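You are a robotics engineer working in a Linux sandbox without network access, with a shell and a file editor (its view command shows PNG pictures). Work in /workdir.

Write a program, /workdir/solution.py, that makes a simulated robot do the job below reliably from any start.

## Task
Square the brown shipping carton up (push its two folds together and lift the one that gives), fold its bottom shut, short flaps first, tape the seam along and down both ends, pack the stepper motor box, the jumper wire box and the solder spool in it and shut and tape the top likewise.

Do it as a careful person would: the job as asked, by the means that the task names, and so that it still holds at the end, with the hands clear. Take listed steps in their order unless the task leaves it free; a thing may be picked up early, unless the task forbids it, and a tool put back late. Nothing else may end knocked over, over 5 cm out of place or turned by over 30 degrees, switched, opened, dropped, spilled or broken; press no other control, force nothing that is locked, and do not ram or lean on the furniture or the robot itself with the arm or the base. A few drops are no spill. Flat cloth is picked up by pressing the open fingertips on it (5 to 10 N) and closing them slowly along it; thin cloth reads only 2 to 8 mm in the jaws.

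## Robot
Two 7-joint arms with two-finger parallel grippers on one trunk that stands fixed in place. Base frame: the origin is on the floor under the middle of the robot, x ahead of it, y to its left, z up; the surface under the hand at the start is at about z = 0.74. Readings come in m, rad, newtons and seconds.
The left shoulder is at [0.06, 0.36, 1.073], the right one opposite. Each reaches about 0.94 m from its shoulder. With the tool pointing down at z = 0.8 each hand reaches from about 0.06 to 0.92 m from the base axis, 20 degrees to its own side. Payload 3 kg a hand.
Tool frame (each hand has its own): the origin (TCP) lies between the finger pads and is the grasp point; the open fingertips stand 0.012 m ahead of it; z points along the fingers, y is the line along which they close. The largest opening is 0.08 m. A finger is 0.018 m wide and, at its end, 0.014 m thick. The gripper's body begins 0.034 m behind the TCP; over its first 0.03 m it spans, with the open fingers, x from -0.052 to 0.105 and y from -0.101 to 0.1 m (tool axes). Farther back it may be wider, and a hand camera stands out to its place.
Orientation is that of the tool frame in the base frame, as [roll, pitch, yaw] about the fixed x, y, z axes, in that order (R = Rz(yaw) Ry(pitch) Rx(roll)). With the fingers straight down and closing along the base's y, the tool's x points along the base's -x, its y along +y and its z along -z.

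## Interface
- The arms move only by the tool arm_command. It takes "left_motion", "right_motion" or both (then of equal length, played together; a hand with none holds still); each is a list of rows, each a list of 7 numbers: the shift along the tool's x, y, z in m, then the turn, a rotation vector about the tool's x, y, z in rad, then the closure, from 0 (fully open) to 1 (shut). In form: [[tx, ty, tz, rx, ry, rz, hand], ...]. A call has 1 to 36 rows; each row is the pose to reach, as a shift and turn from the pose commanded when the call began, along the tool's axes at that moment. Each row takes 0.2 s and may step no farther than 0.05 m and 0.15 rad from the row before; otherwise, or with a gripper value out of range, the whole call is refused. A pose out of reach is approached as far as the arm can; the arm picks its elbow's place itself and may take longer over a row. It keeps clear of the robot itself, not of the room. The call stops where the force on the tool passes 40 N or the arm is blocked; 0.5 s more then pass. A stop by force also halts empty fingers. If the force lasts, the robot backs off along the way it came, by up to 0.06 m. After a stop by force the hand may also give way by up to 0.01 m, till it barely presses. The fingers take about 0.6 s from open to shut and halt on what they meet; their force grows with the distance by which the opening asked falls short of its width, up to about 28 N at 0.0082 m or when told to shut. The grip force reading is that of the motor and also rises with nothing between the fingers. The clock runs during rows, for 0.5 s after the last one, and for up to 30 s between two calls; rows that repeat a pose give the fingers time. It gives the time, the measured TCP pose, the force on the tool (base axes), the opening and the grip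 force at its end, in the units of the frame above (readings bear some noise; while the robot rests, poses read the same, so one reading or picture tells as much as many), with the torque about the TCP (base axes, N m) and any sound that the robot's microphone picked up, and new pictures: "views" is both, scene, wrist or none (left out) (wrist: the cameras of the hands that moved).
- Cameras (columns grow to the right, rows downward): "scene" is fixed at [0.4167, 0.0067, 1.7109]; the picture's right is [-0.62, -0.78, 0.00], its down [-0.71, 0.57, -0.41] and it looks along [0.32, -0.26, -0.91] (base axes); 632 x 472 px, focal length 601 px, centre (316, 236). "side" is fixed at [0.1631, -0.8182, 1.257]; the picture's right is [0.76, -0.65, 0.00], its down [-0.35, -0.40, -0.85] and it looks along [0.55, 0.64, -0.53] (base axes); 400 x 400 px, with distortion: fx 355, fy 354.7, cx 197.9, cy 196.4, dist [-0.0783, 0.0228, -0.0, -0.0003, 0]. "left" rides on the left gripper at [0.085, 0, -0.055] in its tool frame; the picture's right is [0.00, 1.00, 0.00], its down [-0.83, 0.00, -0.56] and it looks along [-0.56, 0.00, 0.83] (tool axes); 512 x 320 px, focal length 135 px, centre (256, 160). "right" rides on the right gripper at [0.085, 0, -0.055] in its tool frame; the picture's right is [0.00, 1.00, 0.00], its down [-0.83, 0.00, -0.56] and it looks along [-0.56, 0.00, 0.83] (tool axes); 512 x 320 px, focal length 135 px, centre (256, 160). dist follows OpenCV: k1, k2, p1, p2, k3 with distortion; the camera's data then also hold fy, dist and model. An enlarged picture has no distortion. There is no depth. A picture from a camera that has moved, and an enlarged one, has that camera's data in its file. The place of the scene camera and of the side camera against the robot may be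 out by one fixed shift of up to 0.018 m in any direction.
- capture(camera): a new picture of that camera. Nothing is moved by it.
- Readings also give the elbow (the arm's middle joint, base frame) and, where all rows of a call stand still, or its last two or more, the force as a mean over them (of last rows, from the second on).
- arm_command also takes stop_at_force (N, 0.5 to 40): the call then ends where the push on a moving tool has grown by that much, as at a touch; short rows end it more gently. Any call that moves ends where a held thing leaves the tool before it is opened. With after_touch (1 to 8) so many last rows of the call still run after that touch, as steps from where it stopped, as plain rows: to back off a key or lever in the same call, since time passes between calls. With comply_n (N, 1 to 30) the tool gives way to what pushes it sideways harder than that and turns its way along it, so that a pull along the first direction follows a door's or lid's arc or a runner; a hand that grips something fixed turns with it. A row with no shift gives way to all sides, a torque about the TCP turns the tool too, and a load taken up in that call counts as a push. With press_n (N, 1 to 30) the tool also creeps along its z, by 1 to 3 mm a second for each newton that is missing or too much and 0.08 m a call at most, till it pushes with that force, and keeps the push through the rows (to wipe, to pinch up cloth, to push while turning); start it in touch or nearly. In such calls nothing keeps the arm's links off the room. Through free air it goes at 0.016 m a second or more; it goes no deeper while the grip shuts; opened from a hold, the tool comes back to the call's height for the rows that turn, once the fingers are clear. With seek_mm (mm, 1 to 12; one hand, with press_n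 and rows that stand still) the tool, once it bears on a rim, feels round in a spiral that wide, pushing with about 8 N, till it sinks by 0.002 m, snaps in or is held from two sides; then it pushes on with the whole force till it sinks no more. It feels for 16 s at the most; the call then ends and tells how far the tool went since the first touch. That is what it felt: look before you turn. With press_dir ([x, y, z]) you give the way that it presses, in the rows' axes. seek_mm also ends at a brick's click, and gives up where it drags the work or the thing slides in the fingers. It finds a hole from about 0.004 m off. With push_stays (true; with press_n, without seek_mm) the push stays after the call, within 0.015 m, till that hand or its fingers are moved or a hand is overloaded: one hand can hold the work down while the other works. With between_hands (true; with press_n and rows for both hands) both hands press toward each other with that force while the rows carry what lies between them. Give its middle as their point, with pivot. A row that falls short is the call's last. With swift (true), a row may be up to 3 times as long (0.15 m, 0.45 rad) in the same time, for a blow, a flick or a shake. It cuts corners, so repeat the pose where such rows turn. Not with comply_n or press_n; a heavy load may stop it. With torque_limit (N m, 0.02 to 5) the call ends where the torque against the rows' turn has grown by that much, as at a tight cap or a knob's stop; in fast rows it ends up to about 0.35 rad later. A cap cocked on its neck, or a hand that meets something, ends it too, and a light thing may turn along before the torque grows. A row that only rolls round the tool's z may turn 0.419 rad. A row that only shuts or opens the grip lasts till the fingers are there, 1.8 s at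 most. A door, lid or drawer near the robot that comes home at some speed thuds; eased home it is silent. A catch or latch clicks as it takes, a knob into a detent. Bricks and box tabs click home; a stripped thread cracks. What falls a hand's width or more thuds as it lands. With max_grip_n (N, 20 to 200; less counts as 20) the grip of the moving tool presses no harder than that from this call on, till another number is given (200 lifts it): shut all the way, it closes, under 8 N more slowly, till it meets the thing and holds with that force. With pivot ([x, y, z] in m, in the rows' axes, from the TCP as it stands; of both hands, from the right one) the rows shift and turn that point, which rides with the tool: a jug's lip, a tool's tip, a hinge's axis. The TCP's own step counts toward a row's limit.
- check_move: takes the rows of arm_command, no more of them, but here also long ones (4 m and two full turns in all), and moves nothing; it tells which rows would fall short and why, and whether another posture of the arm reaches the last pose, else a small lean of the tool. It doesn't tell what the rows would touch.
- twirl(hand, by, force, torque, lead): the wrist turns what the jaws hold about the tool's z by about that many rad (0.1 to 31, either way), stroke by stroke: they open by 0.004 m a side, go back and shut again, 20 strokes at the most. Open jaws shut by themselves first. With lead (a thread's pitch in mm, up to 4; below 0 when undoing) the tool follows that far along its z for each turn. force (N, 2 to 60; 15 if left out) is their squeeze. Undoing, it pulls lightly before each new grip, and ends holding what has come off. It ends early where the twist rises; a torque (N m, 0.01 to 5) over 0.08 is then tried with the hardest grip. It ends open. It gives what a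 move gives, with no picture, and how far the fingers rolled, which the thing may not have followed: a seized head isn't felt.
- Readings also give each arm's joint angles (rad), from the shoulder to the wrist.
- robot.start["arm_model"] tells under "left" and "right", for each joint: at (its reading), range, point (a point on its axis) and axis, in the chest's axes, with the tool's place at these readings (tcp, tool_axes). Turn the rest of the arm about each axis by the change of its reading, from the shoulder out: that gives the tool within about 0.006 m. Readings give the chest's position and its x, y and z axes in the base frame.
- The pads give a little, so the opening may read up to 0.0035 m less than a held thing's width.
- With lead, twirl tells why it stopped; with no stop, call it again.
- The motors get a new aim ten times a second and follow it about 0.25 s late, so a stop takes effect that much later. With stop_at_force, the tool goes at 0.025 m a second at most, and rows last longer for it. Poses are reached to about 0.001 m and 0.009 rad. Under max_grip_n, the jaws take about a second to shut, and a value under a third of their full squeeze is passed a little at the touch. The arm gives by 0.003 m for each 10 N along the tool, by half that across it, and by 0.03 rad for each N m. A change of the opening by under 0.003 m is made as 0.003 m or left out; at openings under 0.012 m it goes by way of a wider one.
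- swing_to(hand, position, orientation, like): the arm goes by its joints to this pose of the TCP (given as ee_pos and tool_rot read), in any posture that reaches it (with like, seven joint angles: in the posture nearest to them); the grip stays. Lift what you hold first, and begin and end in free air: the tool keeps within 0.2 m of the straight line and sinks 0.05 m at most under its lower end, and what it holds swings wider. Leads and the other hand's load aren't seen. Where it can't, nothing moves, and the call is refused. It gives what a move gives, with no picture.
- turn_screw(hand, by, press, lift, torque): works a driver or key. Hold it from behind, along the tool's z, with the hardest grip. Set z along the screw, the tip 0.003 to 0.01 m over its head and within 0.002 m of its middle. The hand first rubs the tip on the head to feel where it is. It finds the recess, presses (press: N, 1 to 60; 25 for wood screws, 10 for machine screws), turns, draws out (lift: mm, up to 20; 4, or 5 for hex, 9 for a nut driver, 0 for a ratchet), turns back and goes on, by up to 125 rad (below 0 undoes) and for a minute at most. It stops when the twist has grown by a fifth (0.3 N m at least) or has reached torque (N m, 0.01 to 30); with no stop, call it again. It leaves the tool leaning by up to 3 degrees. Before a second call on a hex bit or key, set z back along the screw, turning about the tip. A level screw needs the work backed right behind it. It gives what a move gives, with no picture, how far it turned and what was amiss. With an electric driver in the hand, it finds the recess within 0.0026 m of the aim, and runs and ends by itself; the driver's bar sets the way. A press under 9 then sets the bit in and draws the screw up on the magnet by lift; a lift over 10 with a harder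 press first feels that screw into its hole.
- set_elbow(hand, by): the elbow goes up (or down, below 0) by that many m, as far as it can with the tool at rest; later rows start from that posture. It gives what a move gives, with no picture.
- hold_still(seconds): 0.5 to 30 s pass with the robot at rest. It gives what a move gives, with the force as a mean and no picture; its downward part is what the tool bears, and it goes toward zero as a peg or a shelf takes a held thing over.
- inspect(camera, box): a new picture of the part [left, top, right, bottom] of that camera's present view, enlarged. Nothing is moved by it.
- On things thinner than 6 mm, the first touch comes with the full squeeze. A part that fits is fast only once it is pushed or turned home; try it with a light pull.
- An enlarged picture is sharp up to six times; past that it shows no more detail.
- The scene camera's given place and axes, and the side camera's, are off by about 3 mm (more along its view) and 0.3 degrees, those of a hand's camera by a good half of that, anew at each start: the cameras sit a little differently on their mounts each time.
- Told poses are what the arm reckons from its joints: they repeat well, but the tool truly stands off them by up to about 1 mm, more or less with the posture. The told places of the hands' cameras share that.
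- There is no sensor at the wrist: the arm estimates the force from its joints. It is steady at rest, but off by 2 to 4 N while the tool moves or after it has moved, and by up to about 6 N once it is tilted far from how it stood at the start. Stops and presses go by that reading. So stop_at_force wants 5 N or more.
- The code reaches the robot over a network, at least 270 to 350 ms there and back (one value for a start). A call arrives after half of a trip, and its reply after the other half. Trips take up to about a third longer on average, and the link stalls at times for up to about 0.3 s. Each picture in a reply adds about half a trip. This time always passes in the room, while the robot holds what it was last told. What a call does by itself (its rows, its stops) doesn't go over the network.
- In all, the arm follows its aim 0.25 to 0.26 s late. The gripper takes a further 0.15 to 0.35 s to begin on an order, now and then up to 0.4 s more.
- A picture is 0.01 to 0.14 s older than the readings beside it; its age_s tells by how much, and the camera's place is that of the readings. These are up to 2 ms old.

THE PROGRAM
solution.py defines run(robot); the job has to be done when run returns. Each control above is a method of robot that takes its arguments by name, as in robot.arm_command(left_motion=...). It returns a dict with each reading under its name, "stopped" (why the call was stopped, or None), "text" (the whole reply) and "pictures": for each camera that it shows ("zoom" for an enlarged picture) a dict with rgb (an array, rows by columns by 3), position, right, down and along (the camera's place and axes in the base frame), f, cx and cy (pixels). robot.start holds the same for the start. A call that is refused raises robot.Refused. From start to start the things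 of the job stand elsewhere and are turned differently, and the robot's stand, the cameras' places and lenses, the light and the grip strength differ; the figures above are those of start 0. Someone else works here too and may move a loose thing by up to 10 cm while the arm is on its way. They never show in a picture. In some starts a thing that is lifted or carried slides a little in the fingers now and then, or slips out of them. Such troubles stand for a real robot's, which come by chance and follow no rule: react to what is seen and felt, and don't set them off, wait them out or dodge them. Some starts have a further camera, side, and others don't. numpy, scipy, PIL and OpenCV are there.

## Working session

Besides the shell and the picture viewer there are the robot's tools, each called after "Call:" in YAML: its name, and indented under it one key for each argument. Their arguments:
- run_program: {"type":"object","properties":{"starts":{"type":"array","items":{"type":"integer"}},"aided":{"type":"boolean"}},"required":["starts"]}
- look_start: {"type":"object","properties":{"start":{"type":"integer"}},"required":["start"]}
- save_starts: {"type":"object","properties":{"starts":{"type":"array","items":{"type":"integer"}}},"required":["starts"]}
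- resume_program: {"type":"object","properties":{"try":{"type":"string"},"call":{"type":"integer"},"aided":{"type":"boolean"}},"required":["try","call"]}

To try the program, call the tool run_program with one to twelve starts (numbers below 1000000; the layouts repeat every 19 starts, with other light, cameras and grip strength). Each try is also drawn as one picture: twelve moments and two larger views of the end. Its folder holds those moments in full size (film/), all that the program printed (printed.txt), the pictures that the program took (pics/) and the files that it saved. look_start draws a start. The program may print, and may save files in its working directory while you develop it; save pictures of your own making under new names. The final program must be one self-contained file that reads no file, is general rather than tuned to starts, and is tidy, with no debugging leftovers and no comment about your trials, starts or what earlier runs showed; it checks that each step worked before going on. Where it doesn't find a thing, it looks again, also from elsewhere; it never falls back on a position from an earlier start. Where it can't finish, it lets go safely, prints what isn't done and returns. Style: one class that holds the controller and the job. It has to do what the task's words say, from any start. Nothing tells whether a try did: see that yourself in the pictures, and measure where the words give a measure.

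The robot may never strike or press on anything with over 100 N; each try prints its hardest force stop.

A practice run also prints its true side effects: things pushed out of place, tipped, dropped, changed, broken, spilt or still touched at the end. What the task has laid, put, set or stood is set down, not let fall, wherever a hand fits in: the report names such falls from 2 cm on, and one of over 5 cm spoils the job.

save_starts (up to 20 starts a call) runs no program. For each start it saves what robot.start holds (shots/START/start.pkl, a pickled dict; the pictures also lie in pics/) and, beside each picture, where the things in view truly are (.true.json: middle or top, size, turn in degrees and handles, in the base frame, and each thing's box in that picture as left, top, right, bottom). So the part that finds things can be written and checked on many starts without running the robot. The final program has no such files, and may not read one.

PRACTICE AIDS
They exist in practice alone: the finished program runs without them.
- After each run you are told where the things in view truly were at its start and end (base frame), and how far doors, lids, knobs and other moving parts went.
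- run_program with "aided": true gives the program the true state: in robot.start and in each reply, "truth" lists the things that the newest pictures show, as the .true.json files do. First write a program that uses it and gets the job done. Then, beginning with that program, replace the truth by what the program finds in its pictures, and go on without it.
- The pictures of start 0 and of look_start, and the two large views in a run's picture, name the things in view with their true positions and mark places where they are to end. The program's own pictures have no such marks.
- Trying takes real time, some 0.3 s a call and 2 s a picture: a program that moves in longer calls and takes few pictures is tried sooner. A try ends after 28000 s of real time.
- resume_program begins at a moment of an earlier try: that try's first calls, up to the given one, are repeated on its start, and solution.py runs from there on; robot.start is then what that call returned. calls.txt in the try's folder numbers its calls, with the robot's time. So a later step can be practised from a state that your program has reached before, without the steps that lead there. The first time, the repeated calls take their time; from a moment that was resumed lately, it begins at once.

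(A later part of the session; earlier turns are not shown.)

View /workdir/runs/122_start1025/film.png

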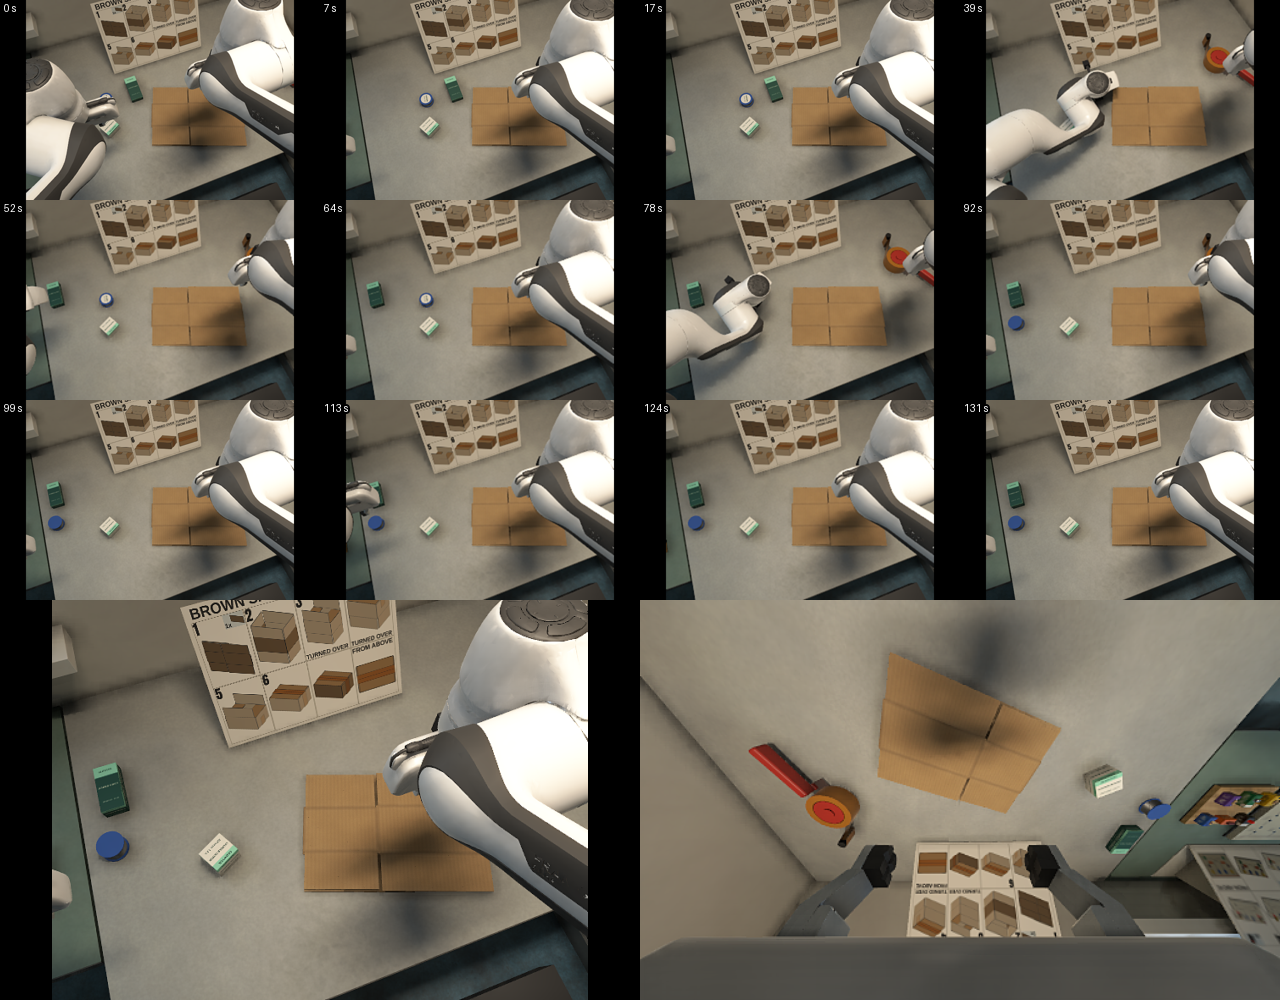

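```bash
cd /workdir; cat src/0_head.py; cat src/1_sight.py
```

```text
"""Square up a flat shipping carton, tape its bottom, pack three things in it and tape its top."""
from contextlib import suppress
from functools import cache, partial
from itertools import permutations, product

import cv2
import numpy as np
from scipy.optimize import minimize
from scipy.spatial.transform import Rotation

X, Y, Z = np.eye(3)
TABLE = 0.74
SIDES = {'left': 1, 'right': -1}
CAMERAS = ('scene', *SIDES)

# The carton, measured between the middles of its walls (m).
LENGTH, WIDTH, HEIGHT, FLAP, CARD = 0.223, 0.153, 0.101, 0.075, 0.003
FLAT_LENGTH, FLAT_WIDTH = 0.37, 0.25
RIM_BOTTOM_UP, RIM_UPRIGHT = TABLE + 0.177, TABLE + 0.103      # height of the long flaps' creases
SPREAD = -55.0                                                  # their angle when they have been bent outwards

# The tape gun lying on its plate: origin in the middle of its roll, x towards the roller.
GUN_GRIP, GUN_ROLLER, ROLLER_RADIUS = np.array([-0.075, -0.029, 0.0]), np.array([0.111, -0.0595, 0.0]), 0.012
GUN_LEAN = -17.0                                                # of the hand, so that the handle's tail bears against it
GUN_RESTS = [(0, 0, 0.029), (90, 6, 0.06), (180, 0, 0.029),     # turn about the handle, pitch, height
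             (270, -47, 0.055), (270, -25, 0.054), (270, 0, 0.054), (270, 23, 0.054)]
CLEARING, GUN_YAW = np.array([0.6, -0.47, TABLE]), 5.0          # where there is room to turn the gun
GUN_WAY = np.array([0.55, -0.41, 0.97])                         # where it is hung upright, the wrist clear of the room's wall
TAIL = 0.045                                                    # the roller's way on an end wall, which stops short of its middle

# The things to pack: size along the jaws, between them and upwards; the turn that leaves them alike.
JUMPER, SPOOL, STEPPER = 'jumper wire box', 'solder spool', 'stepper motor box'
GUN, FLAT, ON_END = 'tape gun', 'flat carton', 'carton on its end'
SIZES = {JUMPER: (0.105, 0.048, 0.030), SPOOL: (0.054, 0.054, 0.030), STEPPER: (0.050, 0.056, 0.048)}
SYMMETRY = {JUMPER: 180, SPOOL: 15, STEPPER: 90}
SURE = {JUMPER: 0.7, SPOOL: 0.45, STEPPER: 0.68, GUN: 0.6}      # the likeness from which a thing counts as seen
# They are stacked in the carton's middle, the only part that a hand can reach down into:
# place across the carton, height of what they stand on, lean of the hand.
STACK = {JUMPER: (0.008, 0.0035, 25), SPOOL: (0.034, 0.0335, 27), STEPPER: (-0.027, 0.0335, 4)}
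GRIP_DEPTH, CARRY_HEIGHT, LEANS = 0.006, TABLE + 0.245, (25, 15, 0, 35)
PARKING = {JUMPER: (0.78, 0.2), SPOOL: (0.68, 0.205), STEPPER: (0.74, 0.06)}

# The hand, and where both arms work well together.
TIP, FINGER_WIDTH, FINGER_THICKNESS, OPENING = 0.012, 0.018, 0.014, 0.08
HAND = np.array([(0, side * y, z, radius) for side in (1, -1) for y, z, radius in (     # as balls, in its own axes
    (0.047, 0.004, 0.01), (0.053, -0.016, 0.013), (0.088, -0.048, 0.015),
    (0.075, -0.062, 0.029), (0.045, -0.062, 0.029), (0.015, -0.062, 0.029))]
    + [(-0.038, 0, -0.06, 0.016), (0.087, 0.02, -0.055, 0.022), (0.087, -0.02, -0.055, 0.022)]
    + [(0, 0, z, 0.05) for z in (-0.12, -0.16, -0.2, -0.24)])
SHOULDER, UPPER_ARM, FOREARM, FOREARM_BULGE = np.array([0.06, 0.36, 1.073]), 0.326, 0.393, 0.075
WRIST, WRIST_OFFSET = 0.207, 0.088
STIFFNESS = 2700.0                                              # N per m that the arm gives
TURNING_PLACE, FLAT_PLACE = np.array([0.55, -0.15, TABLE]), np.array([0.555, -0.085, TABLE])
STATION, STATION_YAW = np.array([0.58, -0.04, TABLE]), 22.0
TAPING_PLACE = STATION + X * 0.015                              # the right elbow bends no further
OPEN_CARTON = [(STATION, STATION_YAW, size) for size in ((0.23, 0.16, 0.177), (0.23, 0.28, 0.15))]      # body, spread flaps
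BENCH = np.array([0.65, -0.31, TABLE]), 0, (0.8, 1.28, 0.1)     # where things are sought
BACKDROP_X, BACKDROP_Y = 0.8, 0.15                              # the instruction card leans beyond this corner
HOME = {'left': np.array([0.45, 0.25, 1.08]), 'right': np.array([0.45, -0.33, 1.08])}
LOOKOUTS = {'left': [(0.45, 0.25, 1.08), (0.62, 0.1, 1.1), (0.33, 0.36, 1.12)],
            'right': [(0.45, -0.33, 1.08), (0.5, -0.56, 1.05), (0.33, -0.42, 1.12), (0.7, -0.12, 1.08)]}
POSTURE = {'left': [-0.1, -0.45, -0.1, 2.5, 0.0, 1.1, -0.2], 'right': [0.0, -0.5, 0.05, 2.5, 0.0, 1.1, 0.05]}


def unit(vector):
    return vector / np.linalg.norm(vector, axis=-1, keepdims=True)


def rot(axis, degrees):
    return cv2.Rodrigues(unit(axis) * np.radians(degrees))[0]


def sin(degrees):
    return np.sin(np.radians(degrees))


def cos(degrees):
    return np.cos(np.radians(degrees))


def wrap(degrees, period=360.0):
    """The same angle, within half a period of zero."""
    return (degrees + period / 2) % period - period / 2


def frame(z, x):
    """The tool's axes with the fingers along z and the camera towards x."""
    z = unit(z)
    x = unit(x - z * np.dot(x, z))
    return np.column_stack([x, np.cross(z, x), z])


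def down(yaw, lean=0.0):
    """Fingers down; at yaw 0 the camera is on the robot's side. A lean raises the camera."""
    return rot(Z, yaw) @ frame(-Z, -X) @ rot(Y, lean)


def touching(point, normal, axes, closure):
    """Where the TCP is when the foremost fingertip corner touches a face at this point."""
    half = OPENING * (1 - closure) / 2 + FINGER_THICKNESS
    x, y = -(axes.T @ normal)[:2]
    corner = [FINGER_WIDTH / 2 * np.clip(x / 0.1, -1, 1), half * np.clip(y / 0.1, -1, 1), TIP]
    return point - axes @ corner


def hand_yaw(hand, yaw):
    """The same yaw, counted within the range over which this wrist turns."""
    middle = -70 * SIDES[hand]
    return middle + wrap(yaw - middle)


def distance(points, box):
    """From points to a box that stands on the table: (place, yaw, (length, width, height))."""
    place, yaw, size = box
    outside = abs((points - place) @ rot(Z, yaw)) - np.array(size) * [0.5, 0.5, 1]
    return np.linalg.norm(np.maximum(outside, 0), axis=-1) + np.minimum(outside.max(axis=-1), 0)


def outline(name, places, yaw):
    """Points on the footprint of a thing at each of these places."""
    points = np.array(list(product((-0.5, 0, 0.5), (-0.5, 0, 0.5), [0]))) * SIZES[name]
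    return places[..., None, :] + (points if name == SPOOL else points @ rot(Z, -yaw))


def grip_height(name):
    return Z * (SIZES[name][2] - GRIP_DEPTH)


def hand_clearance(tcp, axes, boxes, shut=False):
    hand = HAND[HAND[:, 2] < -0.03] if shut else HAND
    balls = np.asarray(tcp)[..., None, :] + hand[:, :3] @ axes.T
    return np.min([distance(balls, box) - hand[:, 3] for box in boxes], axis=(0, -1))


def arm_in(hand, tcp, axes):
    """How far an arm with its elbow up is from being stretched, and points inside its forearm, which bulges on the inner side."""
    shoulder = elbow = SHOULDER * [1, SIDES[hand], 1]
    flange, raised, spans = tcp - axes[:, 2] * WRIST, Z + Y * SIDES[hand] * 0.3, []
    for _ in range(3):
        inward = unit((elbow - flange) @ axes[:, :2] @ axes[:, :2].T)
        wrist = flange + inward * WRIST_OFFSET
        way, span = unit(wrist - shoulder), np.linalg.norm(wrist - shoulder, axis=-1, keepdims=True)
        along = np.clip((span ** 2 + UPPER_ARM ** 2 - FOREARM ** 2) / (2 * span), -UPPER_ARM, UPPER_ARM)
        elbow = shoulder + way * along + unit(raised - way * (way @ raised)[..., None]) * np.sqrt(UPPER_ARM ** 2 - along ** 2)
        spans.append(span[..., 0])
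    bulge = np.cross(inward, axes[:, 2]) * SIDES[hand] * FOREARM_BULGE
    forearm = [wrist + (elbow - wrist) * part + aside for part in (0, 0.2) for aside in (0, bulge)]
    return UPPER_ARM + FOREARM - spans[0], np.array(forearm)


def ease(hand, tcp, yaw, lean, boxes, caution=1.0, shut=False):
    """How much room and reach an arm has to spare in a pose, up to a comfortable amount; negative if none."""
    axes = down(yaw, lean)
    slack, forearm = arm_in(hand, tcp, axes)
    forearm = np.min([distance(forearm, box) for box in boxes], axis=(0, 1))
    balls = tcp[..., None, :] + HAND[:, :3] @ axes.T
    depth = np.where(balls[..., 1] - HAND[:, 3] < BACKDROP_Y, balls[..., 0] + HAND[:, 3] - (balls[..., 2] - TABLE) / 2, 0)
    free_to = np.maximum(BACKDROP_X, np.where(tcp[..., 1] < BACKDROP_Y + 0.02, tcp[..., 0] + 0.045, 0))
    winding = np.full_like(free_to, min((150 - abs(wrap(yaw + 70 * SIDES[hand]))) / 1000, 0.025))
    return np.minimum.reduce([slack - 0.008, 0.5 - slack, forearm - 0.057, winding,
                              2 * hand_clearance(tcp, axes, boxes, shut) - 0.004, (free_to - depth.max(axis=-1)) * caution])


def best_press(point, shift, boxes):
    """The (hand, yaw, lean) with which a point is best drawn along, or None. A stretched arm presses unevenly."""
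    poses = []
    for (hand, side), yaw, lean in product(SIDES.items(), range(-195, 61, 15), (-30, -15, 0, 20, 35, 45)):
        axes = down(yaw * side, lean)
        tcps = point + Z * TIP + [0 * Z, shift, axes @ Z * -0.09]
        room, slack = ease(hand, tcps, yaw * side, lean, boxes, 0.1, True).min(), arm_in(hand, tcps, axes)[0].min()
        if room > -0.012:
            poses.append((room + min(slack, 0.06) / 3 - abs(lean) / 1e4 + side * 0.003, (hand, yaw * side, lean)))
    return max(poses)[1] if poses else None


@cache
def spots_to_pack_from(name, yaw):
    """The places beside the open carton where the left hand can take a thing up at this yaw."""
    places = block(np.arange(0.55, 0.865, 0.01), np.arange(-0.1, 0.215, 0.01), [TABLE])
    places = places[(places[:, 0] < BACKDROP_X - 0.025) | (places[:, 1] > BACKDROP_Y + 0.03)]
    return places[ease('left', places + grip_height(name), yaw, STACK[name][2], OPEN_CARTON) > 0.004]


def flat_path(centre, angle):
    """The flat carton's poses on its way into place: drawn clear, turned, then pushed in."""
    turn = wrap(90 - angle)
    if abs(turn) < 8 and np.linalg.norm(centre - FLAT_PLACE) < 0.03:
        return [(centre, angle), (FLAT_PLACE, angle + turn)]
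    turned = [(TURNING_PLACE, angle + np.clip(turn, -80, 80) * part) for part in np.linspace(0, 1, 13)]
    return ([(place, angle) for place in np.linspace(centre, TURNING_PLACE, 4)[:-1]] + turned
            + [(FLAT_PLACE, angle + turn)] * int(abs(turn) <= 80))


def gun_grip(place, yaw):
    return place + rot(Z, yaw) @ GUN_GRIP + Z * GUN_RESTS[0][2]


def gun_pose(top, yaw, along, height, tilt, wind=0.0, aside=0.0, shorter=0.0):
    """The hand's pose that brings the hanging gun's roller to a point, given from the middle of the carton's top.

    The hand is wound on about its grip, so that the jaws press the roller on a wall like a spring.
    """
    held = rot(Z, yaw) @ np.column_stack([-Z, X, -Y]) @ rot(Z, tilt)
    roller = top + rot(Z, yaw) @ np.array([along, aside, height])
    return roller + held @ (GUN_GRIP - GUN_ROLLER + X * shorter), held @ rot(Z, wind) @ down(0, GUN_LEAN)


def ready_for_tape(centre, yaw, rim):
    """Whether the carton stands so that the gun reaches both its ends."""
    top = centre + Z * (rim - TABLE)
    far, near = (arm_in('right', *gun_pose(top, yaw, *pose))[0] for pose in ((0.148, 0.03, 16), (-0.129, 0, 72)))
    return abs(yaw - STATION_YAW) < 6 and np.linalg.norm(centre - TAPING_PLACE) < 0.035 and far > 0.03 and near < 0.538


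def paced(speed, *pairs):
    """Waypoints of both hands, to be reached at this speed."""
    return [[(*pose, None, None)[:3] + (speed,) for pose in pair] for pair in pairs]


def block(xs, ys, zs):
    return np.array(list(product(xs, ys, zs)), float)


def disc(x, y, z, radius):
    return np.array([(x + radius * cos(angle), y + radius * sin(angle), z) for angle in range(0, 360, 15)])


def drum(x, y, radius):
    return np.r_[disc(x, y, -0.024, radius), disc(x, y, 0.024, radius)]


def placed(layers, x, y, yaw, height=0.0):
    """A model is a list of layers, each a colour and the convex parts that show it. This puts one on the table."""
    axes = rot(Z, yaw)
    return [(colour, [part @ axes.T + (x, y, TABLE + height) for part in parts]) for colour, parts in layers]


HANDLE, ROLL = block((-0.183, -0.063), (-0.04, -0.018), (-0.0155, 0.0155)), drum(0, 0, 0.055)
NOSE = np.r_[drum(0.11, -0.0595, 0.012), drum(0.025, -0.02, 0.02)]
PLATE = np.array([(x, y, -0.028) for x, y in ((-0.071, -0.047), (-0.071, 0.014), (0.06, 0.012), (0.124, -0.044), (0.119, -0.053))])
HIDDEN_BY = np.empty((0, 3))                                    # in a list of parts: the faces after it hide the rest
LOOKS = {
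    JUMPER: [('dark green', [block((-0.0525, 0.0525), (-0.024, 0.024), (0, 0.03))]),
             ('mint', [block((-0.0525, -0.0265), (-0.024, 0.024), [0.03])])],
    SPOOL: [('blue', [np.r_[disc(0, 0, 0.03, 0.027)[[k - 1, k]], disc(0, 0, 0.03, 0.02)[[k - 1, k]]] for k in range(24)]),
            ('pale', [disc(0, 0, 0.03, 0.0195)])],
    STEPPER: [('mint', [block((-0.025, -0.012), (-0.028, 0.028), [0.048])]),
              ('green', [block((-0.025, 0.025), (-0.028, 0.028), (0.036, 0.048)), HIDDEN_BY,
                         block((-0.012, 0.025), (0.028, -0.028), [0.048])]),
              ('pale', [block((-0.025, 0.025), (-0.028, 0.028), [0.048])])],
    FLAT: [('brown', [block((-FLAT_LENGTH / 2, FLAT_LENGTH / 2), (-FLAT_WIDTH / 2, FLAT_WIDTH / 2), (0.002, 0.009))])],
    ON_END: [('brown', [block((-0.126, 0.053), (-0.078, 0.078), (0, 0.226))])]}

# From close by the things lie in the hand's shadow, where only their hues tell.
HUES = {JUMPER: LOOKS[JUMPER][:1], SPOOL: LOOKS[SPOOL][:1], STEPPER: LOOKS[STEPPER][1:2]}


def first_steps(name):
    return (0.015, 0.015, 6) if name == FLAT else (0.006, 0.006, 8 * (name != SPOOL))


def resting_gun(x, y, yaw, turn, pitch, height):
    """The tape gun, turned about its handle from lying on its plate."""
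    parts = [HANDLE, ROLL] + [NOSE] * int(turn != 180) + [HIDDEN_BY, PLATE]
    parts = [part @ (rot(Y, -pitch) @ rot(X, turn)).T for part in parts]
    return placed([('red', parts[:1]), ('warm', parts)], x, y, yaw, height)


def lying_carton(x, y, yaw, wall):
    """The carton on its long side, its short walls raised by this angle; x, y are the middle of that side."""
    section = [(end * LENGTH / 2 - up * WIDTH * cos(wall), up * (CARD + WIDTH * abs(sin(wall))))
               for end, up in product((-1, 1), (0, 1))]
    return placed([('brown', [np.array([(u, side * FLAT_WIDTH / 2, z) for u, z in section for side in (-1, 1)])])], x, y, yaw)


def standing_carton(rim, x, y, yaw, skew, short, long):
    """The carton with its upper flaps turned in by these angles."""
    half = np.array([LENGTH, WIDTH]) / 2
    parts = [block((-half[0], half[0]), (-half[1], half[1]), [0])] * (rim == RIM_UPRIGHT)
    for side, (axis, angle, hinge) in product((-1, 1), ((0, short, rim - CARD), (1, long, rim))):
        faces, width = half[axis] + np.array([-CARD, CARD]) / 2, half[1 - axis] + CARD / 2
        wall = block(side * faces, (-width, width), (0, hinge - TABLE))
        flap = np.array([(side * (face - reach * sin(angle)), end * (width - CARD), hinge - TABLE + reach * cos(angle))
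                         for face, reach, end in product(faces, (0, FLAP), (-1, 1))])
        parts += [part[:, [axis, 1 - axis, 2]] for part in (wall, flap)]
    return placed([('brown', [part + np.outer(part[:, 1] * sin(skew), X) for part in parts])], x, y, yaw)


def project(camera, points):
    offset = points - camera['position']
    depth = np.maximum(offset @ camera['along'], 0.005)[..., None]
    return offset @ np.transpose([camera['right'], camera['down']]) / depth * camera['f'] + (camera['cx'], camera['cy'])


def back_project(camera, pixel, height):
    ray = np.array([(pixel[0] - camera['cx']) / camera['f'], (pixel[1] - camera['cy']) / camera['f'], 1])
    ray = ray @ np.array([camera['right'], camera['down'], camera['along']])
    return camera['position'] + ray * (height - camera['position'][2]) / ray[2]


def silhouette(view, parts):
    mask, shade = np.zeros(view['rgb'].shape[:2], np.uint8), 1
    for part in parts:
        if not len(part):
            shade = 0
        elif shade or np.linalg.det(part[:3] - view['position']) < 0:       # a face hides only with its outer side
            corners = np.clip(project(view, part) - 0.5, -9000, 9000) * 16
            cv2.fillConvexPoly(mask, cv2.convexHull(corners.astype(np.int32)), shade, shift=4)
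    return mask


def tints(picture):
    """The logarithms of red to green, of blue to green and of the brightness."""
    light = np.log(cv2.GaussianBlur(picture['rgb'].astype(np.float32), (0, 0), 0.8) + 4)
    return np.dstack([light[..., 0] - light[..., 1], light[..., 2] - light[..., 1], light.mean(axis=2)])


def colour_cast(picture):
    """The tint in which a camera shows the grey table."""
    points = block(np.arange(0.42, 0.79, 0.01), np.arange(-0.6, 0.24, 0.01), [TABLE])
    pixels = project(picture, points).astype(int)
    pixels = pixels[(pixels >= 0).all(axis=1) & (pixels < picture['rgb'].shape[1::-1]).all(axis=1)]
    samples = tints(picture)[pixels[:, 1], pixels[:, 0]]
    samples = samples[samples[:, 2] > np.median(samples[:, 2]) - 0.8]
    warmth = samples[:, 0] - samples[:, 1]
    return np.median(samples[abs(warmth - np.percentile(warmth, 30)) < 0.08], axis=0) * [1, 1, 0]


def colour_maps(picture, cast, scale):
    """For each colour a map from -1 (not it) to 1; scale is the size of a pixel on the things."""
    red, blue, light = cv2.split(tints(picture) - np.float32(cast))
    coarse = cv2.resize(np.uint8(light * 40), None, fx=scale / 0.006, fy=scale / 0.006, interpolation=cv2.INTER_AREA)
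    light -= cv2.resize(cv2.medianBlur(coarse, 27).astype(np.float32) + 0.5, light.shape[::-1]) / 40
    green, pale = (-red - 0.14) / 0.12, (light - 0.13) / 0.12
    mint = np.minimum(green, (light + 0.3) / 0.25)
    maps = {'brown': np.minimum.reduce([(-blue - 0.2 * red - 0.112) / 0.07, red / 0.06, (0.65 - red) / 0.15]),
            'red': (red + 0.6 * blue - 0.35) / 0.25, 'warm': (red - 0.16) / 0.12,
            'green': green, 'mint': mint, 'pale': np.maximum(pale, mint),
            'dark green': np.maximum(green, (-light - 0.75) / 0.3), 'blue': np.minimum(blue - red - 0.25, blue - 0.18) / 0.2}
    return {colour: cv2.GaussianBlur(np.clip(values, -1, 1), (0, 0), max(0.6, 0.0008 / scale)) for colour, values in maps.items()}


def match(views, layers):
    """The area of the right colour that a model covers in the views, less that of the wrong one."""
    total = 0.0
    for view, (colour, parts) in product(views, layers):
        mask = silhouette(view, parts)
        total += cv2.mean(view[colour], mask)[0] * cv2.countNonZero(mask) * view['scale'] ** 2
    return total


def likeness(views, layers):
    """From 0 to 1, how well a model's layers agree with the patches of their colours, as far as they are in sight."""
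    shares = []
    for colour, parts in layers:
        common, union, seen = 0, 1e-6, 0
        for view in views:
            inside = silhouette(view, parts) > 0
            near = cv2.distanceTransform(np.uint8(~inside), cv2.DIST_L2, 3) < 0.2 * np.sqrt(inside.sum())
            common += np.sum(inside & (view[colour] > 0)) * view['scale'] ** 2
            union += np.sum(inside & (view[colour] < 0) | near & (view[colour] > 0)) * view['scale'] ** 2
            seen = max(seen, np.sum(inside & (view[colour] != 0)) / (np.sum(inside) + 20))
        shares.append(common / union * min(1, seen / 0.35))
    return np.prod(shares) ** (1 / len(shares))


def fit(views, model, guess, steps):
    """The model's parameters that match the views best, sought from a guess; those with no step stay."""
    guess, steps = np.array(guess, float), np.diag(steps)[np.flatnonzero(steps)]
    for size in (1, 0.3):
        simplex = np.vstack([np.zeros(len(steps)), np.eye(len(steps))]) * size
        guess = guess + minimize(lambda change: -match(views, model(*(guess + change @ steps))), simplex[0], method='Nelder-Mead',
                                 options={'initial_simplex': simplex, 'xatol': 0.03, 'fatol': 1, 'maxfev': 300}).x @ steps
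    return guess
```

```bash
cd /workdir; cat src/3_vision.py; cat src/5_items.py
```

```text
    # ------------------------------------------------------------------ looking

    def learn_cameras(self):
        """Notes each camera's colour cast and how it sits on its hand."""
        for name in CAMERAS:
            picture = self.call('capture', camera=name)['pictures'][name]
            self.cameras[name] = {key: picture[key] for key in ('position', 'right', 'down', 'along', 'f', 'cx', 'cy')}
            self.cameras[name].update(shift=np.zeros(3), cast=colour_cast(picture), size=picture['rgb'].shape[1::-1],
                                      pose=self.pose(name) if name in SIDES else None)

    def camera(self, name):
        camera = self.cameras[name]
        if name not in SIDES:
            return dict(camera, position=camera['position'] + camera['shift'])
        (then, first), (now, axes) = camera['pose'], self.pose(name)
        turn = axes @ first.T
        return dict(camera, position=now + turn @ (camera['position'] - then),
                    **{key: turn @ camera[key] for key in ('right', 'down', 'along')})

    def robot_parts(self, camera):
        """The parts of the robot that can hide things from this camera."""
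        parts = []
        for hand, side in SIDES.items():
            (tcp, axes), half = self.pose(hand), self.gap(hand) / 2
            tool = [np.r_[block((-0.011, 0.011), (way * (half - 0.001), way * (half + 0.016)), [0.013]),
                          block((-0.014, 0.014), (way * (half - 0.001), way * (half + 0.03)), [-0.036])] for way in (1, -1)]
            tool.append(block((-0.05, 0.026), (-0.104, 0.104), (-0.1, -0.034)))
            if hand != camera:
                tool += [block((0.03, 0.108), (-0.045, 0.045), (-0.08, -0.03)),
                         block((-0.055, 0.055), (-0.055, 0.055), (-0.3, -0.1))]
                joints = tcp - axes[:, 2] * WRIST, self.reading[hand + '_elbow'], SHOULDER * [1, side, 1]
                bulks = [block(*[(-size, size)] * 3) + joint for size, joint in zip((0.07, 0.07, 0.065), joints)]
                bulks.append(block((-0.12, 0.12), (-0.12, 0.12), (-0.05, 0.05)) + joints[0] + unit(joints[1] - joints[0]) * 0.09)
                parts += [np.vstack([bulks[0], bulks[1], bulks[3]]), np.vstack(bulks[1:3])]
            parts += [tcp + part @ axes.T for part in tool]
        eye = self.camera(camera)
        return [part for part in parts if ((part - eye['position']) @ eye['along']).max() > 0.03]

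    def view(self, name, screens=(), around=None):
        """A new picture with its colour maps, blank where the robot or the screens hide things; enlarged round given points."""
        camera = self.camera(name)
        if around is None:
            picture, middle = self.call('capture', camera=name)['pictures'][name], STATION
        else:
            pixels, middle = np.clip(project(camera, around), 0, camera['size']), around.mean(axis=0)
            box = np.r_[pixels.min(axis=0), pixels.max(axis=0)].astype(int)
            if min(box[2:] - box[:2]) < 12:
                return None
            picture = self.call('inspect', camera=name, box=box.tolist())['pictures']['zoom']
        picture = dict(picture, position=picture['position'] + camera['shift'])
        scale = np.clip((middle - camera['position']) @ camera['along'], 0.08, None) / picture['f']
        free = 1 - silhouette(picture, [*self.robot_parts(name), *screens])
        maps = {colour: values * free for colour, values in colour_maps(picture, camera['cast'], scale).items()}
        return dict(picture, scale=scale, free=free, **maps)

    def measure(self, model, guesses, steps, cameras, screens=()):
        """Fits a model that is near one of the guesses to enlarged pictures. Gives its parameters and their likeness."""
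        guesses = np.atleast_2d(guesses)
        points = np.vstack([part for guess in guesses for _, parts in model(*guess) for part in parts])
        around = np.vstack([points + corner for corner in block((-0.04, 0.04), (-0.04, 0.04), [0])])
        views = self.views = [view for view in (self.view(name, screens, around) for name in cameras) if view]
        score = likeness if model is resting_gun else match     # the gun's guesses differ much in area
        found = max((fit(views, model, guess, steps) for guess in guesses), key=lambda found: score(views, model(*found)))
        return found, likeness(views, model(*found))

    def search(self, model, rests, steps, camera, screens, within=BENCH):
        """Seeks a model all over a box's floor in one camera's picture. Gives its parameters and their likeness."""
        view = self.view(camera, screens)
        colour, parts = model(*STATION[:2], 0, *rests[0])[0]
        area = cv2.countNonZero(silhouette(view, parts))
        _, _, stats, centres = cv2.connectedComponentsWithStats(np.uint8(view[colour] > 0))
        best = (None, 0)
        for centre, rest in product(centres[1:][(stats[1:, 4] > area / 8) & (stats[1:, 4] < area * 8)], rests):
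            guesses = []
            for yaw in range(0, 360, 20):
                anchor = np.vstack(model(0, 0, yaw, *rest)[0][1]).mean(axis=0)
                guesses.append((*(back_project(view, centre + 0.5, anchor[2]) - anchor)[:2], yaw, *rest))
            guess = max(guesses, key=lambda guess: match([view], model(*guess)))
            if distance(np.r_[guess[:2], TABLE], within) < 0:
                found = fit([view], model, guess, steps)
                best = max(best, (found, likeness([view], model(*found))), key=lambda result: result[1])
        return best

    def locate(self, what, model, near, rests, steps, cameras, screens=()):
        """A model's parameters: x, y, yaw and the rest, for which there may be several guesses.

        They are measured near the given (place, yaw), else sought all over the table and from other places too.
        """
        def measured(*guesses):
            self.found, sure = self.measure(model, guesses, steps, cameras, screens)
            if what in STACK:                                   # the hand's camera is enough where the other one is dazzled
                sure = max(sure, likeness(self.views[-1:], model(*self.found)) - 0.1)
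            return sure > enough

        self.sought, self.screens, enough = model, screens, SURE.get(what, 0.8)
        if near and measured(*((*near[0][:2], near[1], *rest) for rest in rests)):
            return self.found
        hands, results = [name for name in cameras if name in SIDES], []
        for places in zip(*(LOOKOUTS[hand] for hand in hands)):
            self.go_home(*hands)
            self.move(**{hand: (np.array(place),) for hand, place in zip(hands, places)})
            results += [self.search(model, rests, steps, camera, screens) for camera in ('scene', *hands)]
            for rough, sure in sorted(results, key=lambda result: -result[1]):
                if sure > enough - 0.1 and measured(rough):
                    return self.found
        raise LookupError(f'the {what} is not to be seen')

    def find(self, name, cameras, near=None, screens=()):
        """The (place, yaw) of a thing that lies on the table."""
        x, y, yaw = self.locate(name, partial(placed, LOOKS[name]), near, [()], first_steps(name), cameras, screens)
        return np.array([x, y, TABLE]), yaw

    def find_items(self, names, cameras, screens=()):
        """Looks for the things to pack. A pose that is known already is kept if the pictures bear it out."""
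        for name in names:
            known = self.items.get(name)
            place, yaw = self.find(name, cameras, known, screens)
            if not known or np.linalg.norm(place - known[0]) > 0.007 or abs(yaw - known[1]) > 5:
                self.items[name] = place, yaw

    def find_gun(self, cameras, screens=()):
        """Measures the tape gun. Gives its place, its yaw, its turn about the handle and, standing on its roll, its pitch."""
        for _ in range(2):                                      # once more if it lies at the pictures' margin
            if self.locate(GUN, resting_gun, self.gun, GUN_RESTS, (0.006, 0.006, 8, 0, 0, 0), cameras, screens)[3] % 180:
                self.found = fit(self.views, resting_gun, self.found, (0.006, 0.006, 8, 0, 8, 0))
            x, y, yaw, turn, pitch, _ = self.found
            last, self.gun = self.gun, (np.array([x, y, TABLE]), GUN_YAW + wrap(yaw - GUN_YAW))
            if not last or np.linalg.norm(self.gun[0] - last[0]) < 0.04:
                break
        return *self.gun, turn, pitch

    def find_flat(self, near=None):
        """The flat carton's centre and the way from its raised fold to the other, told by the slots between its flaps."""
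        def slot(angle):
            points = block(np.arange(0.02, 0.05, 0.001), np.r_[-0.115:-0.06:0.005, 0.065:0.12:0.005], [0.008])
            depth = 0
            for view in self.views:
                pixels = np.float32(project(view, centre + points @ rot(Z, -angle)) - 0.5).reshape(30, -1, 2)
                in_sight = cv2.remap(view['free'], pixels, None, cv2.INTER_NEAREST).all(axis=0)
                if in_sight.sum() > 4:
                    profile = np.median(cv2.remap(tints(view)[..., 2], pixels, None, cv2.INTER_LINEAR)[:, in_sight], axis=1)
                    depth += min(np.median(profile[:6]), np.median(profile[-6:])) - profile.min()
            return depth

        centre, yaw = self.find(FLAT, tuple(SIDES), near)
        return centre, 90 + wrap(max((yaw, yaw + 180), key=slot) - 90)

    def align_scene_camera(self, centre, angle):
        """Corrects the scene camera's place by the flat carton, as the hands' cameras have measured it."""
        found, sure = self.measure(partial(placed, LOOKS[FLAT]), (*centre[:2], angle), first_steps(FLAT), ['scene'])
        shift = self.cameras['scene']['shift'] + np.r_[centre[:2] - found[:2], 0]
        if sure > 0.65 and np.linalg.norm(shift) < 0.03:
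            self.cameras['scene']['shift'] = shift

    def find_lying(self):
        """Measures the carton on its side. Gives the middle of that side, its angle and that of the short walls."""
        x, y, angle, wall = self.lying = self.locate('carton', lying_carton, (self.lying, self.lying[2]), [self.lying[3:]],
                                                     (0.01, 0.01, 4, 10), CAMERAS)
        if abs(wrap(angle - 90)) > 90:
            angle, wall = angle + 180, 180 - wall
        return np.array([x, y, TABLE]), 90 + wrap(angle - 90), wall

    def find_standing(self, rim, *flaps):
        """Measures the standing carton, whose flaps should be at one of these (short, long) angles.

        Gives its centre, its yaw, its skew and the two angles.
        """
        x, y, yaw, *angles = self.locate('carton', partial(standing_carton, rim), self.carton, [(0, *angles) for angles in flaps],
                                         (0.008, 0.008, 4, 4, 15, 15), CAMERAS)
        self.carton = np.array([x, y, TABLE]), self.carton[1] + wrap(yaw - self.carton[1], 180)
        return *self.carton, *angles

    def expect(self, name, place, yaw):
        self.sought, self.found, self.screens = partial(placed, HUES.get(name, LOOKS[name])), np.r_[place[:2], yaw], ()

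    def confirm(self, cameras=CAMERAS, tolerance=0.01):
        """Makes sure, just before touching it, that the thing found last is still there. Gives how far off it looks."""
        steps = np.r_[0.006, 0.006, np.zeros(len(self.found) - 2)]
        found, _ = self.measure(self.sought, self.found, steps, cameras, self.screens)
        there, here = (max(likeness(self.views, [layer]) for layer in self.sought(*pose)) for pose in (self.found, found))
        offset = np.r_[found[:2] - self.found[:2], 0]
        if here < 0.5 or np.linalg.norm(offset) > tolerance and here > there + 0.03:
            raise RuntimeError('the thing has been moved')
        return offset

    # ------------------------------------------------------------------ the things to pack

    def things_besides(self, name):
        return [(*self.items[other], SIZES[other]) for other in self.items if other != name]

    def best_grasp(self, name, boxes, lean):
        """The left hand's easiest (yaw, lean) on a thing, or None."""
        place, yaw = self.items[name]
        room, yaw = max((ease('left', place + grip_height(name), yaw + turn, lean, boxes)
                         - abs(wrap(yaw + turn + 70)) / 1e5, yaw + turn) for turn in range(0, 360, SYMMETRY[name]))
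        return (yaw, lean) if room > 0 else None

    def packing_grasp(self, name, ignored=None):
        """The grasp with which a thing can be packed when its turn has come, or None."""
        later = list(STACK)[list(STACK).index(name) + 1:]
        boxes = [(*self.items[other], SIZES[other]) for other in later if other in self.items and other != ignored]
        return self.best_grasp(name, boxes + OPEN_CARTON, STACK[name][2])

    def room_aside(self, name, places, yaw):
        """How far a thing at these places is from where the carton is turned about and worked on."""
        points = outline(name, places, yaw)
        lane = np.array([0.5, 0, TABLE]), 0, (0.36 if name == STEPPER else 0.28, 1, 0.1)
        turning = np.linalg.norm(points - STATION, axis=-1) - 0.148
        return np.min([turning] + [distance(points, box) for box in [lane] + self.flat_lane], axis=(0, -1))

    def in_the_way(self):
        """The things that lie where the carton needs room, or where they can't be taken up for packing."""
        return [name for name in STACK
                if self.room_aside(name, *self.items[name]) < 0 or not self.best_grasp(name, OPEN_CARTON, STACK[name][2])]

    def best_spot(self, name, boxes, lean, aside):
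        """(merit, place, yaw) of a free spot where a thing can be set down with this lean and is easy to pack from."""
        order = list(STACK)
        leaving = self.in_the_way() if aside else []
        later = [(*self.items[other], SIZES[other]) for other in order[order.index(name) + 1:]
                 if other in self.items and other not in leaving]
        hands = [(self.items[other][0] + grip_height(other), down(*self.packing_grasp(other, name)))
                 for other in order[:order.index(name)] if other in self.items and self.packing_grasp(other, name)]
        best = -np.inf, None, None
        for yaw in range(-195, 31, 15):
            places = spots_to_pack_from(name, yaw)
            needed = np.minimum(ease('left', places + grip_height(name), yaw, lean, boxes),
                                np.min([distance(outline(name, places, yaw), box) for box in boxes], axis=(0, -1)) - 0.008)
            if aside:
                needed = np.minimum(needed, self.room_aside(name, places, yaw) - 0.006)
            places, needed = places[needed > 0], needed[needed > 0]
            wanted = np.min([ease('left', places + grip_height(name), yaw, STACK[name][2], later + OPEN_CARTON)]
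                            + [2 * hand_clearance(point - places, axes, [(0 * Z, yaw, SIZES[name])]) - 0.004
                               for point, axes in hands], axis=0)
            merit = (np.minimum(needed, 0.012) + np.clip(wanted, -0.02, 0.012) + 0.02 * (wanted > 0.004)
                     - np.linalg.norm(places[:, :2] - PARKING[name], axis=1) / 8)
            best = max([best, *((value, place, yaw) for value, place in zip(merit, places))], key=lambda spot: spot[0])
        return best

    def plan_shift(self, name, carton, aside):
        """A move that carries the named thing, or one that hinders its grasp, to a good spot; or None."""
        apart = {other: np.linalg.norm(self.items[other][0] - self.items[name][0]) for other in self.items}
        for mover in sorted(apart, key=apart.get):
            rest = [(*self.items[other], SIZES[other]) for other in self.items if other not in (name, mover)] + carton
            boxes = self.things_besides(mover) + carton
            grasps = filter(None, (self.best_grasp(mover, boxes, lean) for lean in LEANS))
            if apart[mover] < 0.16 and any(self.best_grasp(name, rest, lean) for lean in LEANS):
                plans = [(*self.best_spot(mover, boxes, grasp[1], aside), grasp) for grasp in grasps]
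                _, place, yaw, grasp = max(plans, key=lambda plan: plan[0], default=(None,) * 4)
                if place is not None and (mover == name or np.linalg.norm(place - self.items[mover][0]) > 0.025):
                    return (mover, (place, self.items[mover][1] + yaw - grasp[0]),
                            partial(self.shift_item, mover, grasp, (place, yaw), boxes))
        return None

    def plan_slide(self, name, carton):
        """A move that draws a thing that can't be gripped where it lies to an easier place; or None."""
        (place, yaw), boxes = self.items[name], self.things_besides(name) + carton
        shifts = np.array([rot(Z, way) @ X * length for way in range(0, 360, 15) for length in (0.03, 0.06, 0.09, 0.12)])
        shifts = shifts[(place + shifts)[:, 1] < max(place[1], 0.21) + 0.001]
        tracks = place + shifts[:, None] * np.linspace(0.2, 1, 5)[:, None]
        room = np.min([distance(outline(name, tracks, yaw), box) for box in boxes], axis=(0, 2, 3))
        gain = np.max([ease('left', place + shifts + grip_height(name), yaw + turn, lean, boxes)
                       for turn, lean in product(range(0, 360, SYMMETRY[name]), (0, 25))], axis=0)
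        for shift in shifts[np.argsort(np.linalg.norm(shifts, axis=1) / 50 - gain - np.minimum(room, 0.005) * 20)[:8]]:
            if pose := best_press(place + Z * SIZES[name][2], shift, boxes):
                return name, (place + shift, yaw), partial(self.slide_item, name, shift, *pose)
        return None

    def make_way(self, waiting, carton, aside):
        """Plans moves, each (thing, its new pose, action), until no thing is waiting any more, and makes the first."""
        items, plans = self.items, []
        for order in permutations(waiting()):
            self.items, moves = dict(items), []
            while (names := [name for name in (*order, *STACK) if name in waiting()]) and len(moves) < 7:
                move = self.plan_shift(names[0], carton, aside) or self.plan_slide(names[0], carton)
                if not move:
                    break
                moves.append(move)
                self.items[move[0]] = move[1]
            plans += [(bool(names), len(moves), moves[0])] if moves else []
            if not names and len(moves) <= len(order):
                break
        self.items = items
        if not plans:
            raise RuntimeError('a thing to pack is out of reach')
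        name, pose, action = min(plans, key=lambda plan: plan[:2])[2]
        action()
        self.items[name] = pose

    def uncover(self, name):
        """Lifts the open carton aside and draws out the thing that lay under its flap."""
        (place, yaw), across = self.items[name], rot(Z, STATION_YAW) @ Y
        shift = across * np.sign((place - STATION) @ across) * 0.08
        boxes = [(centre - shift - X * 0.02, *rest) for centre, *rest in OPEN_CARTON]
        self.swivel(*self.find_standing(RIM_UPRIGHT, (0, SPREAD))[:2], RIM_UPRIGHT, boxes[0][0])
        self.go_home()
        if pose := best_press(place + Z * SIZES[name][2], shift, boxes + self.things_besides(name)):
            self.slide_item(name, shift, *pose)
            self.items[name] = place + shift, yaw

    def slide_item(self, name, shift, hand, yaw, lean):
        """Presses a hand's fingertips on a thing and draws it over the table."""
        point = self.items[name][0] + unit(shift) * 0.008 + Z * SIZES[name][2]
        press, back = touching(point, Z, down(yaw, lean), 0.85) - Z * 0.003, down(yaw, lean) @ Z * -0.09
        self.reach_in(hand, self.turning(hand, press + back + Z * 0.12, yaw, lean) + [(press + back, None, 0.85)])
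        self.expect(name, *self.items[name])
        self.confirm([hand])
        self.move_hand(hand, [(press + back / 6, None, None, 0.07), (press, None, None, 0.015),
                              (press + shift, None, None, 0.05), (press + shift + back / 3,), (press + shift + Z * 0.2,)])

    def take_item(self, name, yaw, lean):
        """Looks at a thing from close by, grips it and lifts it a little."""
        place, first = self.items[name]
        model = partial(placed, HUES[name], height=place[2] - TABLE)
        self.reach_in('left', self.turning('left', np.r_[place[:2], CARRY_HEIGHT], yaw, lean)
                      + [(place + grip_height(name) + Z * 0.065, None, 0)])
        (x, y, seen), sure = self.measure(model, (*place[:2], first), first_steps(name), ['left'])
        turn = wrap(seen - first, SYMMETRY[name])
        if sure > 0.45:
            self.items[name] = np.array([x, y, place[2]]), seen
        if sure <= 0.45 or np.hypot(x - place[0], y - place[1]) > 0.012 or abs(turn) > 10:
            raise RuntimeError(f'the {name} has been moved')
        tcp = self.items[name][0] + grip_height(name)
        self.move(left=[(tcp + Z * 0.065, down(yaw + turn, lean)), (tcp + Z * 0.03,), (tcp, None, None, 0.06)])
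        self.taken = tcp, yaw + turn, lean
        self.seize('left', 20)
        self.carry('left', [(tcp + Z * 0.02, None, None, 0.05)])

    def set_down(self, tcp):
        """Lowers the thing in the left hand until it stands. The fingers open only a little, so as not to jam against flaps."""
        self.move(left=(tcp - Z * 0.006,), speed=0.02, stop_at_force=6, may_stop=True)
        self.release('left', 1 - (self.gap('left') + 0.008) / OPENING)
        self.move(left=[self.shifted('left', Z * 0.03) + (None, None, 0.06), (np.r_[tcp[:2], CARRY_HEIGHT], None, 0)])

    def put_item_back(self):
        tcp, yaw, lean = self.taken
        above = np.r_[self.aim['left'][0][:2], CARRY_HEIGHT]
        self.carry('left', [(above,)] + self.turning('left', np.r_[tcp[:2], CARRY_HEIGHT], yaw, lean, lean, above)
                   + [(tcp + Z * 0.02, None, None, 0.1)])
        self.set_down(tcp)

    def shift_item(self, name, grasp, spot, boxes):
        """Carries a thing to a spot, no higher than it has to."""
        self.take_item(name, *grasp)
        start, end = self.items[name][0], spot[0]
        track = np.linspace(start, end, 30)
        in_line = [box[2][2] for box in boxes if distance(track, box).min() < 0.13]
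        lift = grip_height(name) + Z * (max(in_line, default=0) + 0.018)
        self.carry('left', [(start + lift,)] + self.turning('left', end + lift, spot[1], grasp[1], grasp[1], start + lift)
                   + [(end + grip_height(name) + Z * 0.015, None, None, 0.1)])
        self.set_down(end + grip_height(name))

    def slot(self, name):
        """Where a thing belongs in the carton."""
        return self.carton[0] + rot(Z, self.carton[1]) @ Y * STACK[name][0] + Z * STACK[name][1]

    def lower_into(self, name):
        """Carries the thing in the left hand into the carton."""
        tcp, lean = self.slot(name) + grip_height(name), STACK[name][2]
        above = np.r_[self.aim['left'][0][:2], CARRY_HEIGHT]
        self.carry('left', [(above,)]
                   + self.turning('left', np.r_[tcp[:2], CARRY_HEIGHT], self.carton[1] - 90, lean, self.taken[2], above))
        self.carry('left', [(tcp + Z * 0.075, None, None, 0.15), (tcp + Z * 0.045, None, None, 0.04)])
        self.set_down(tcp)

    def find_inside(self, name):
        """Looks down into the carton. Gives the thing's (place, yaw) if it lies in there."""
        (centre, yaw), slot = self.carton, self.slot(name)
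        model, steps = partial(placed, LOOKS[name]), (*first_steps(name), 0)
        self.move(left=self.turning('left', np.r_[slot[:2], CARRY_HEIGHT], yaw - 90, STACK[name][2]))
        found, sure = self.measure(model, [(*slot[:2], yaw + turn, slot[2] - TABLE) for turn in range(0, 360, 90)], steps, ['left'])
        if sure < 0.65:
            floors = [(0.0035 + 0.03 * layer,) for layer in range(list(STACK).index(name) + 1)]
            found, sure = self.search(model, floors, steps, 'left', (), (centre, yaw, (LENGTH, WIDTH, HEIGHT)))
        if sure > (0.6 if name == STEPPER else 0.25):           # the stepper box has its colours in common with the others
            return np.r_[found[:2], TABLE + found[3]], found[2]
        return None
```

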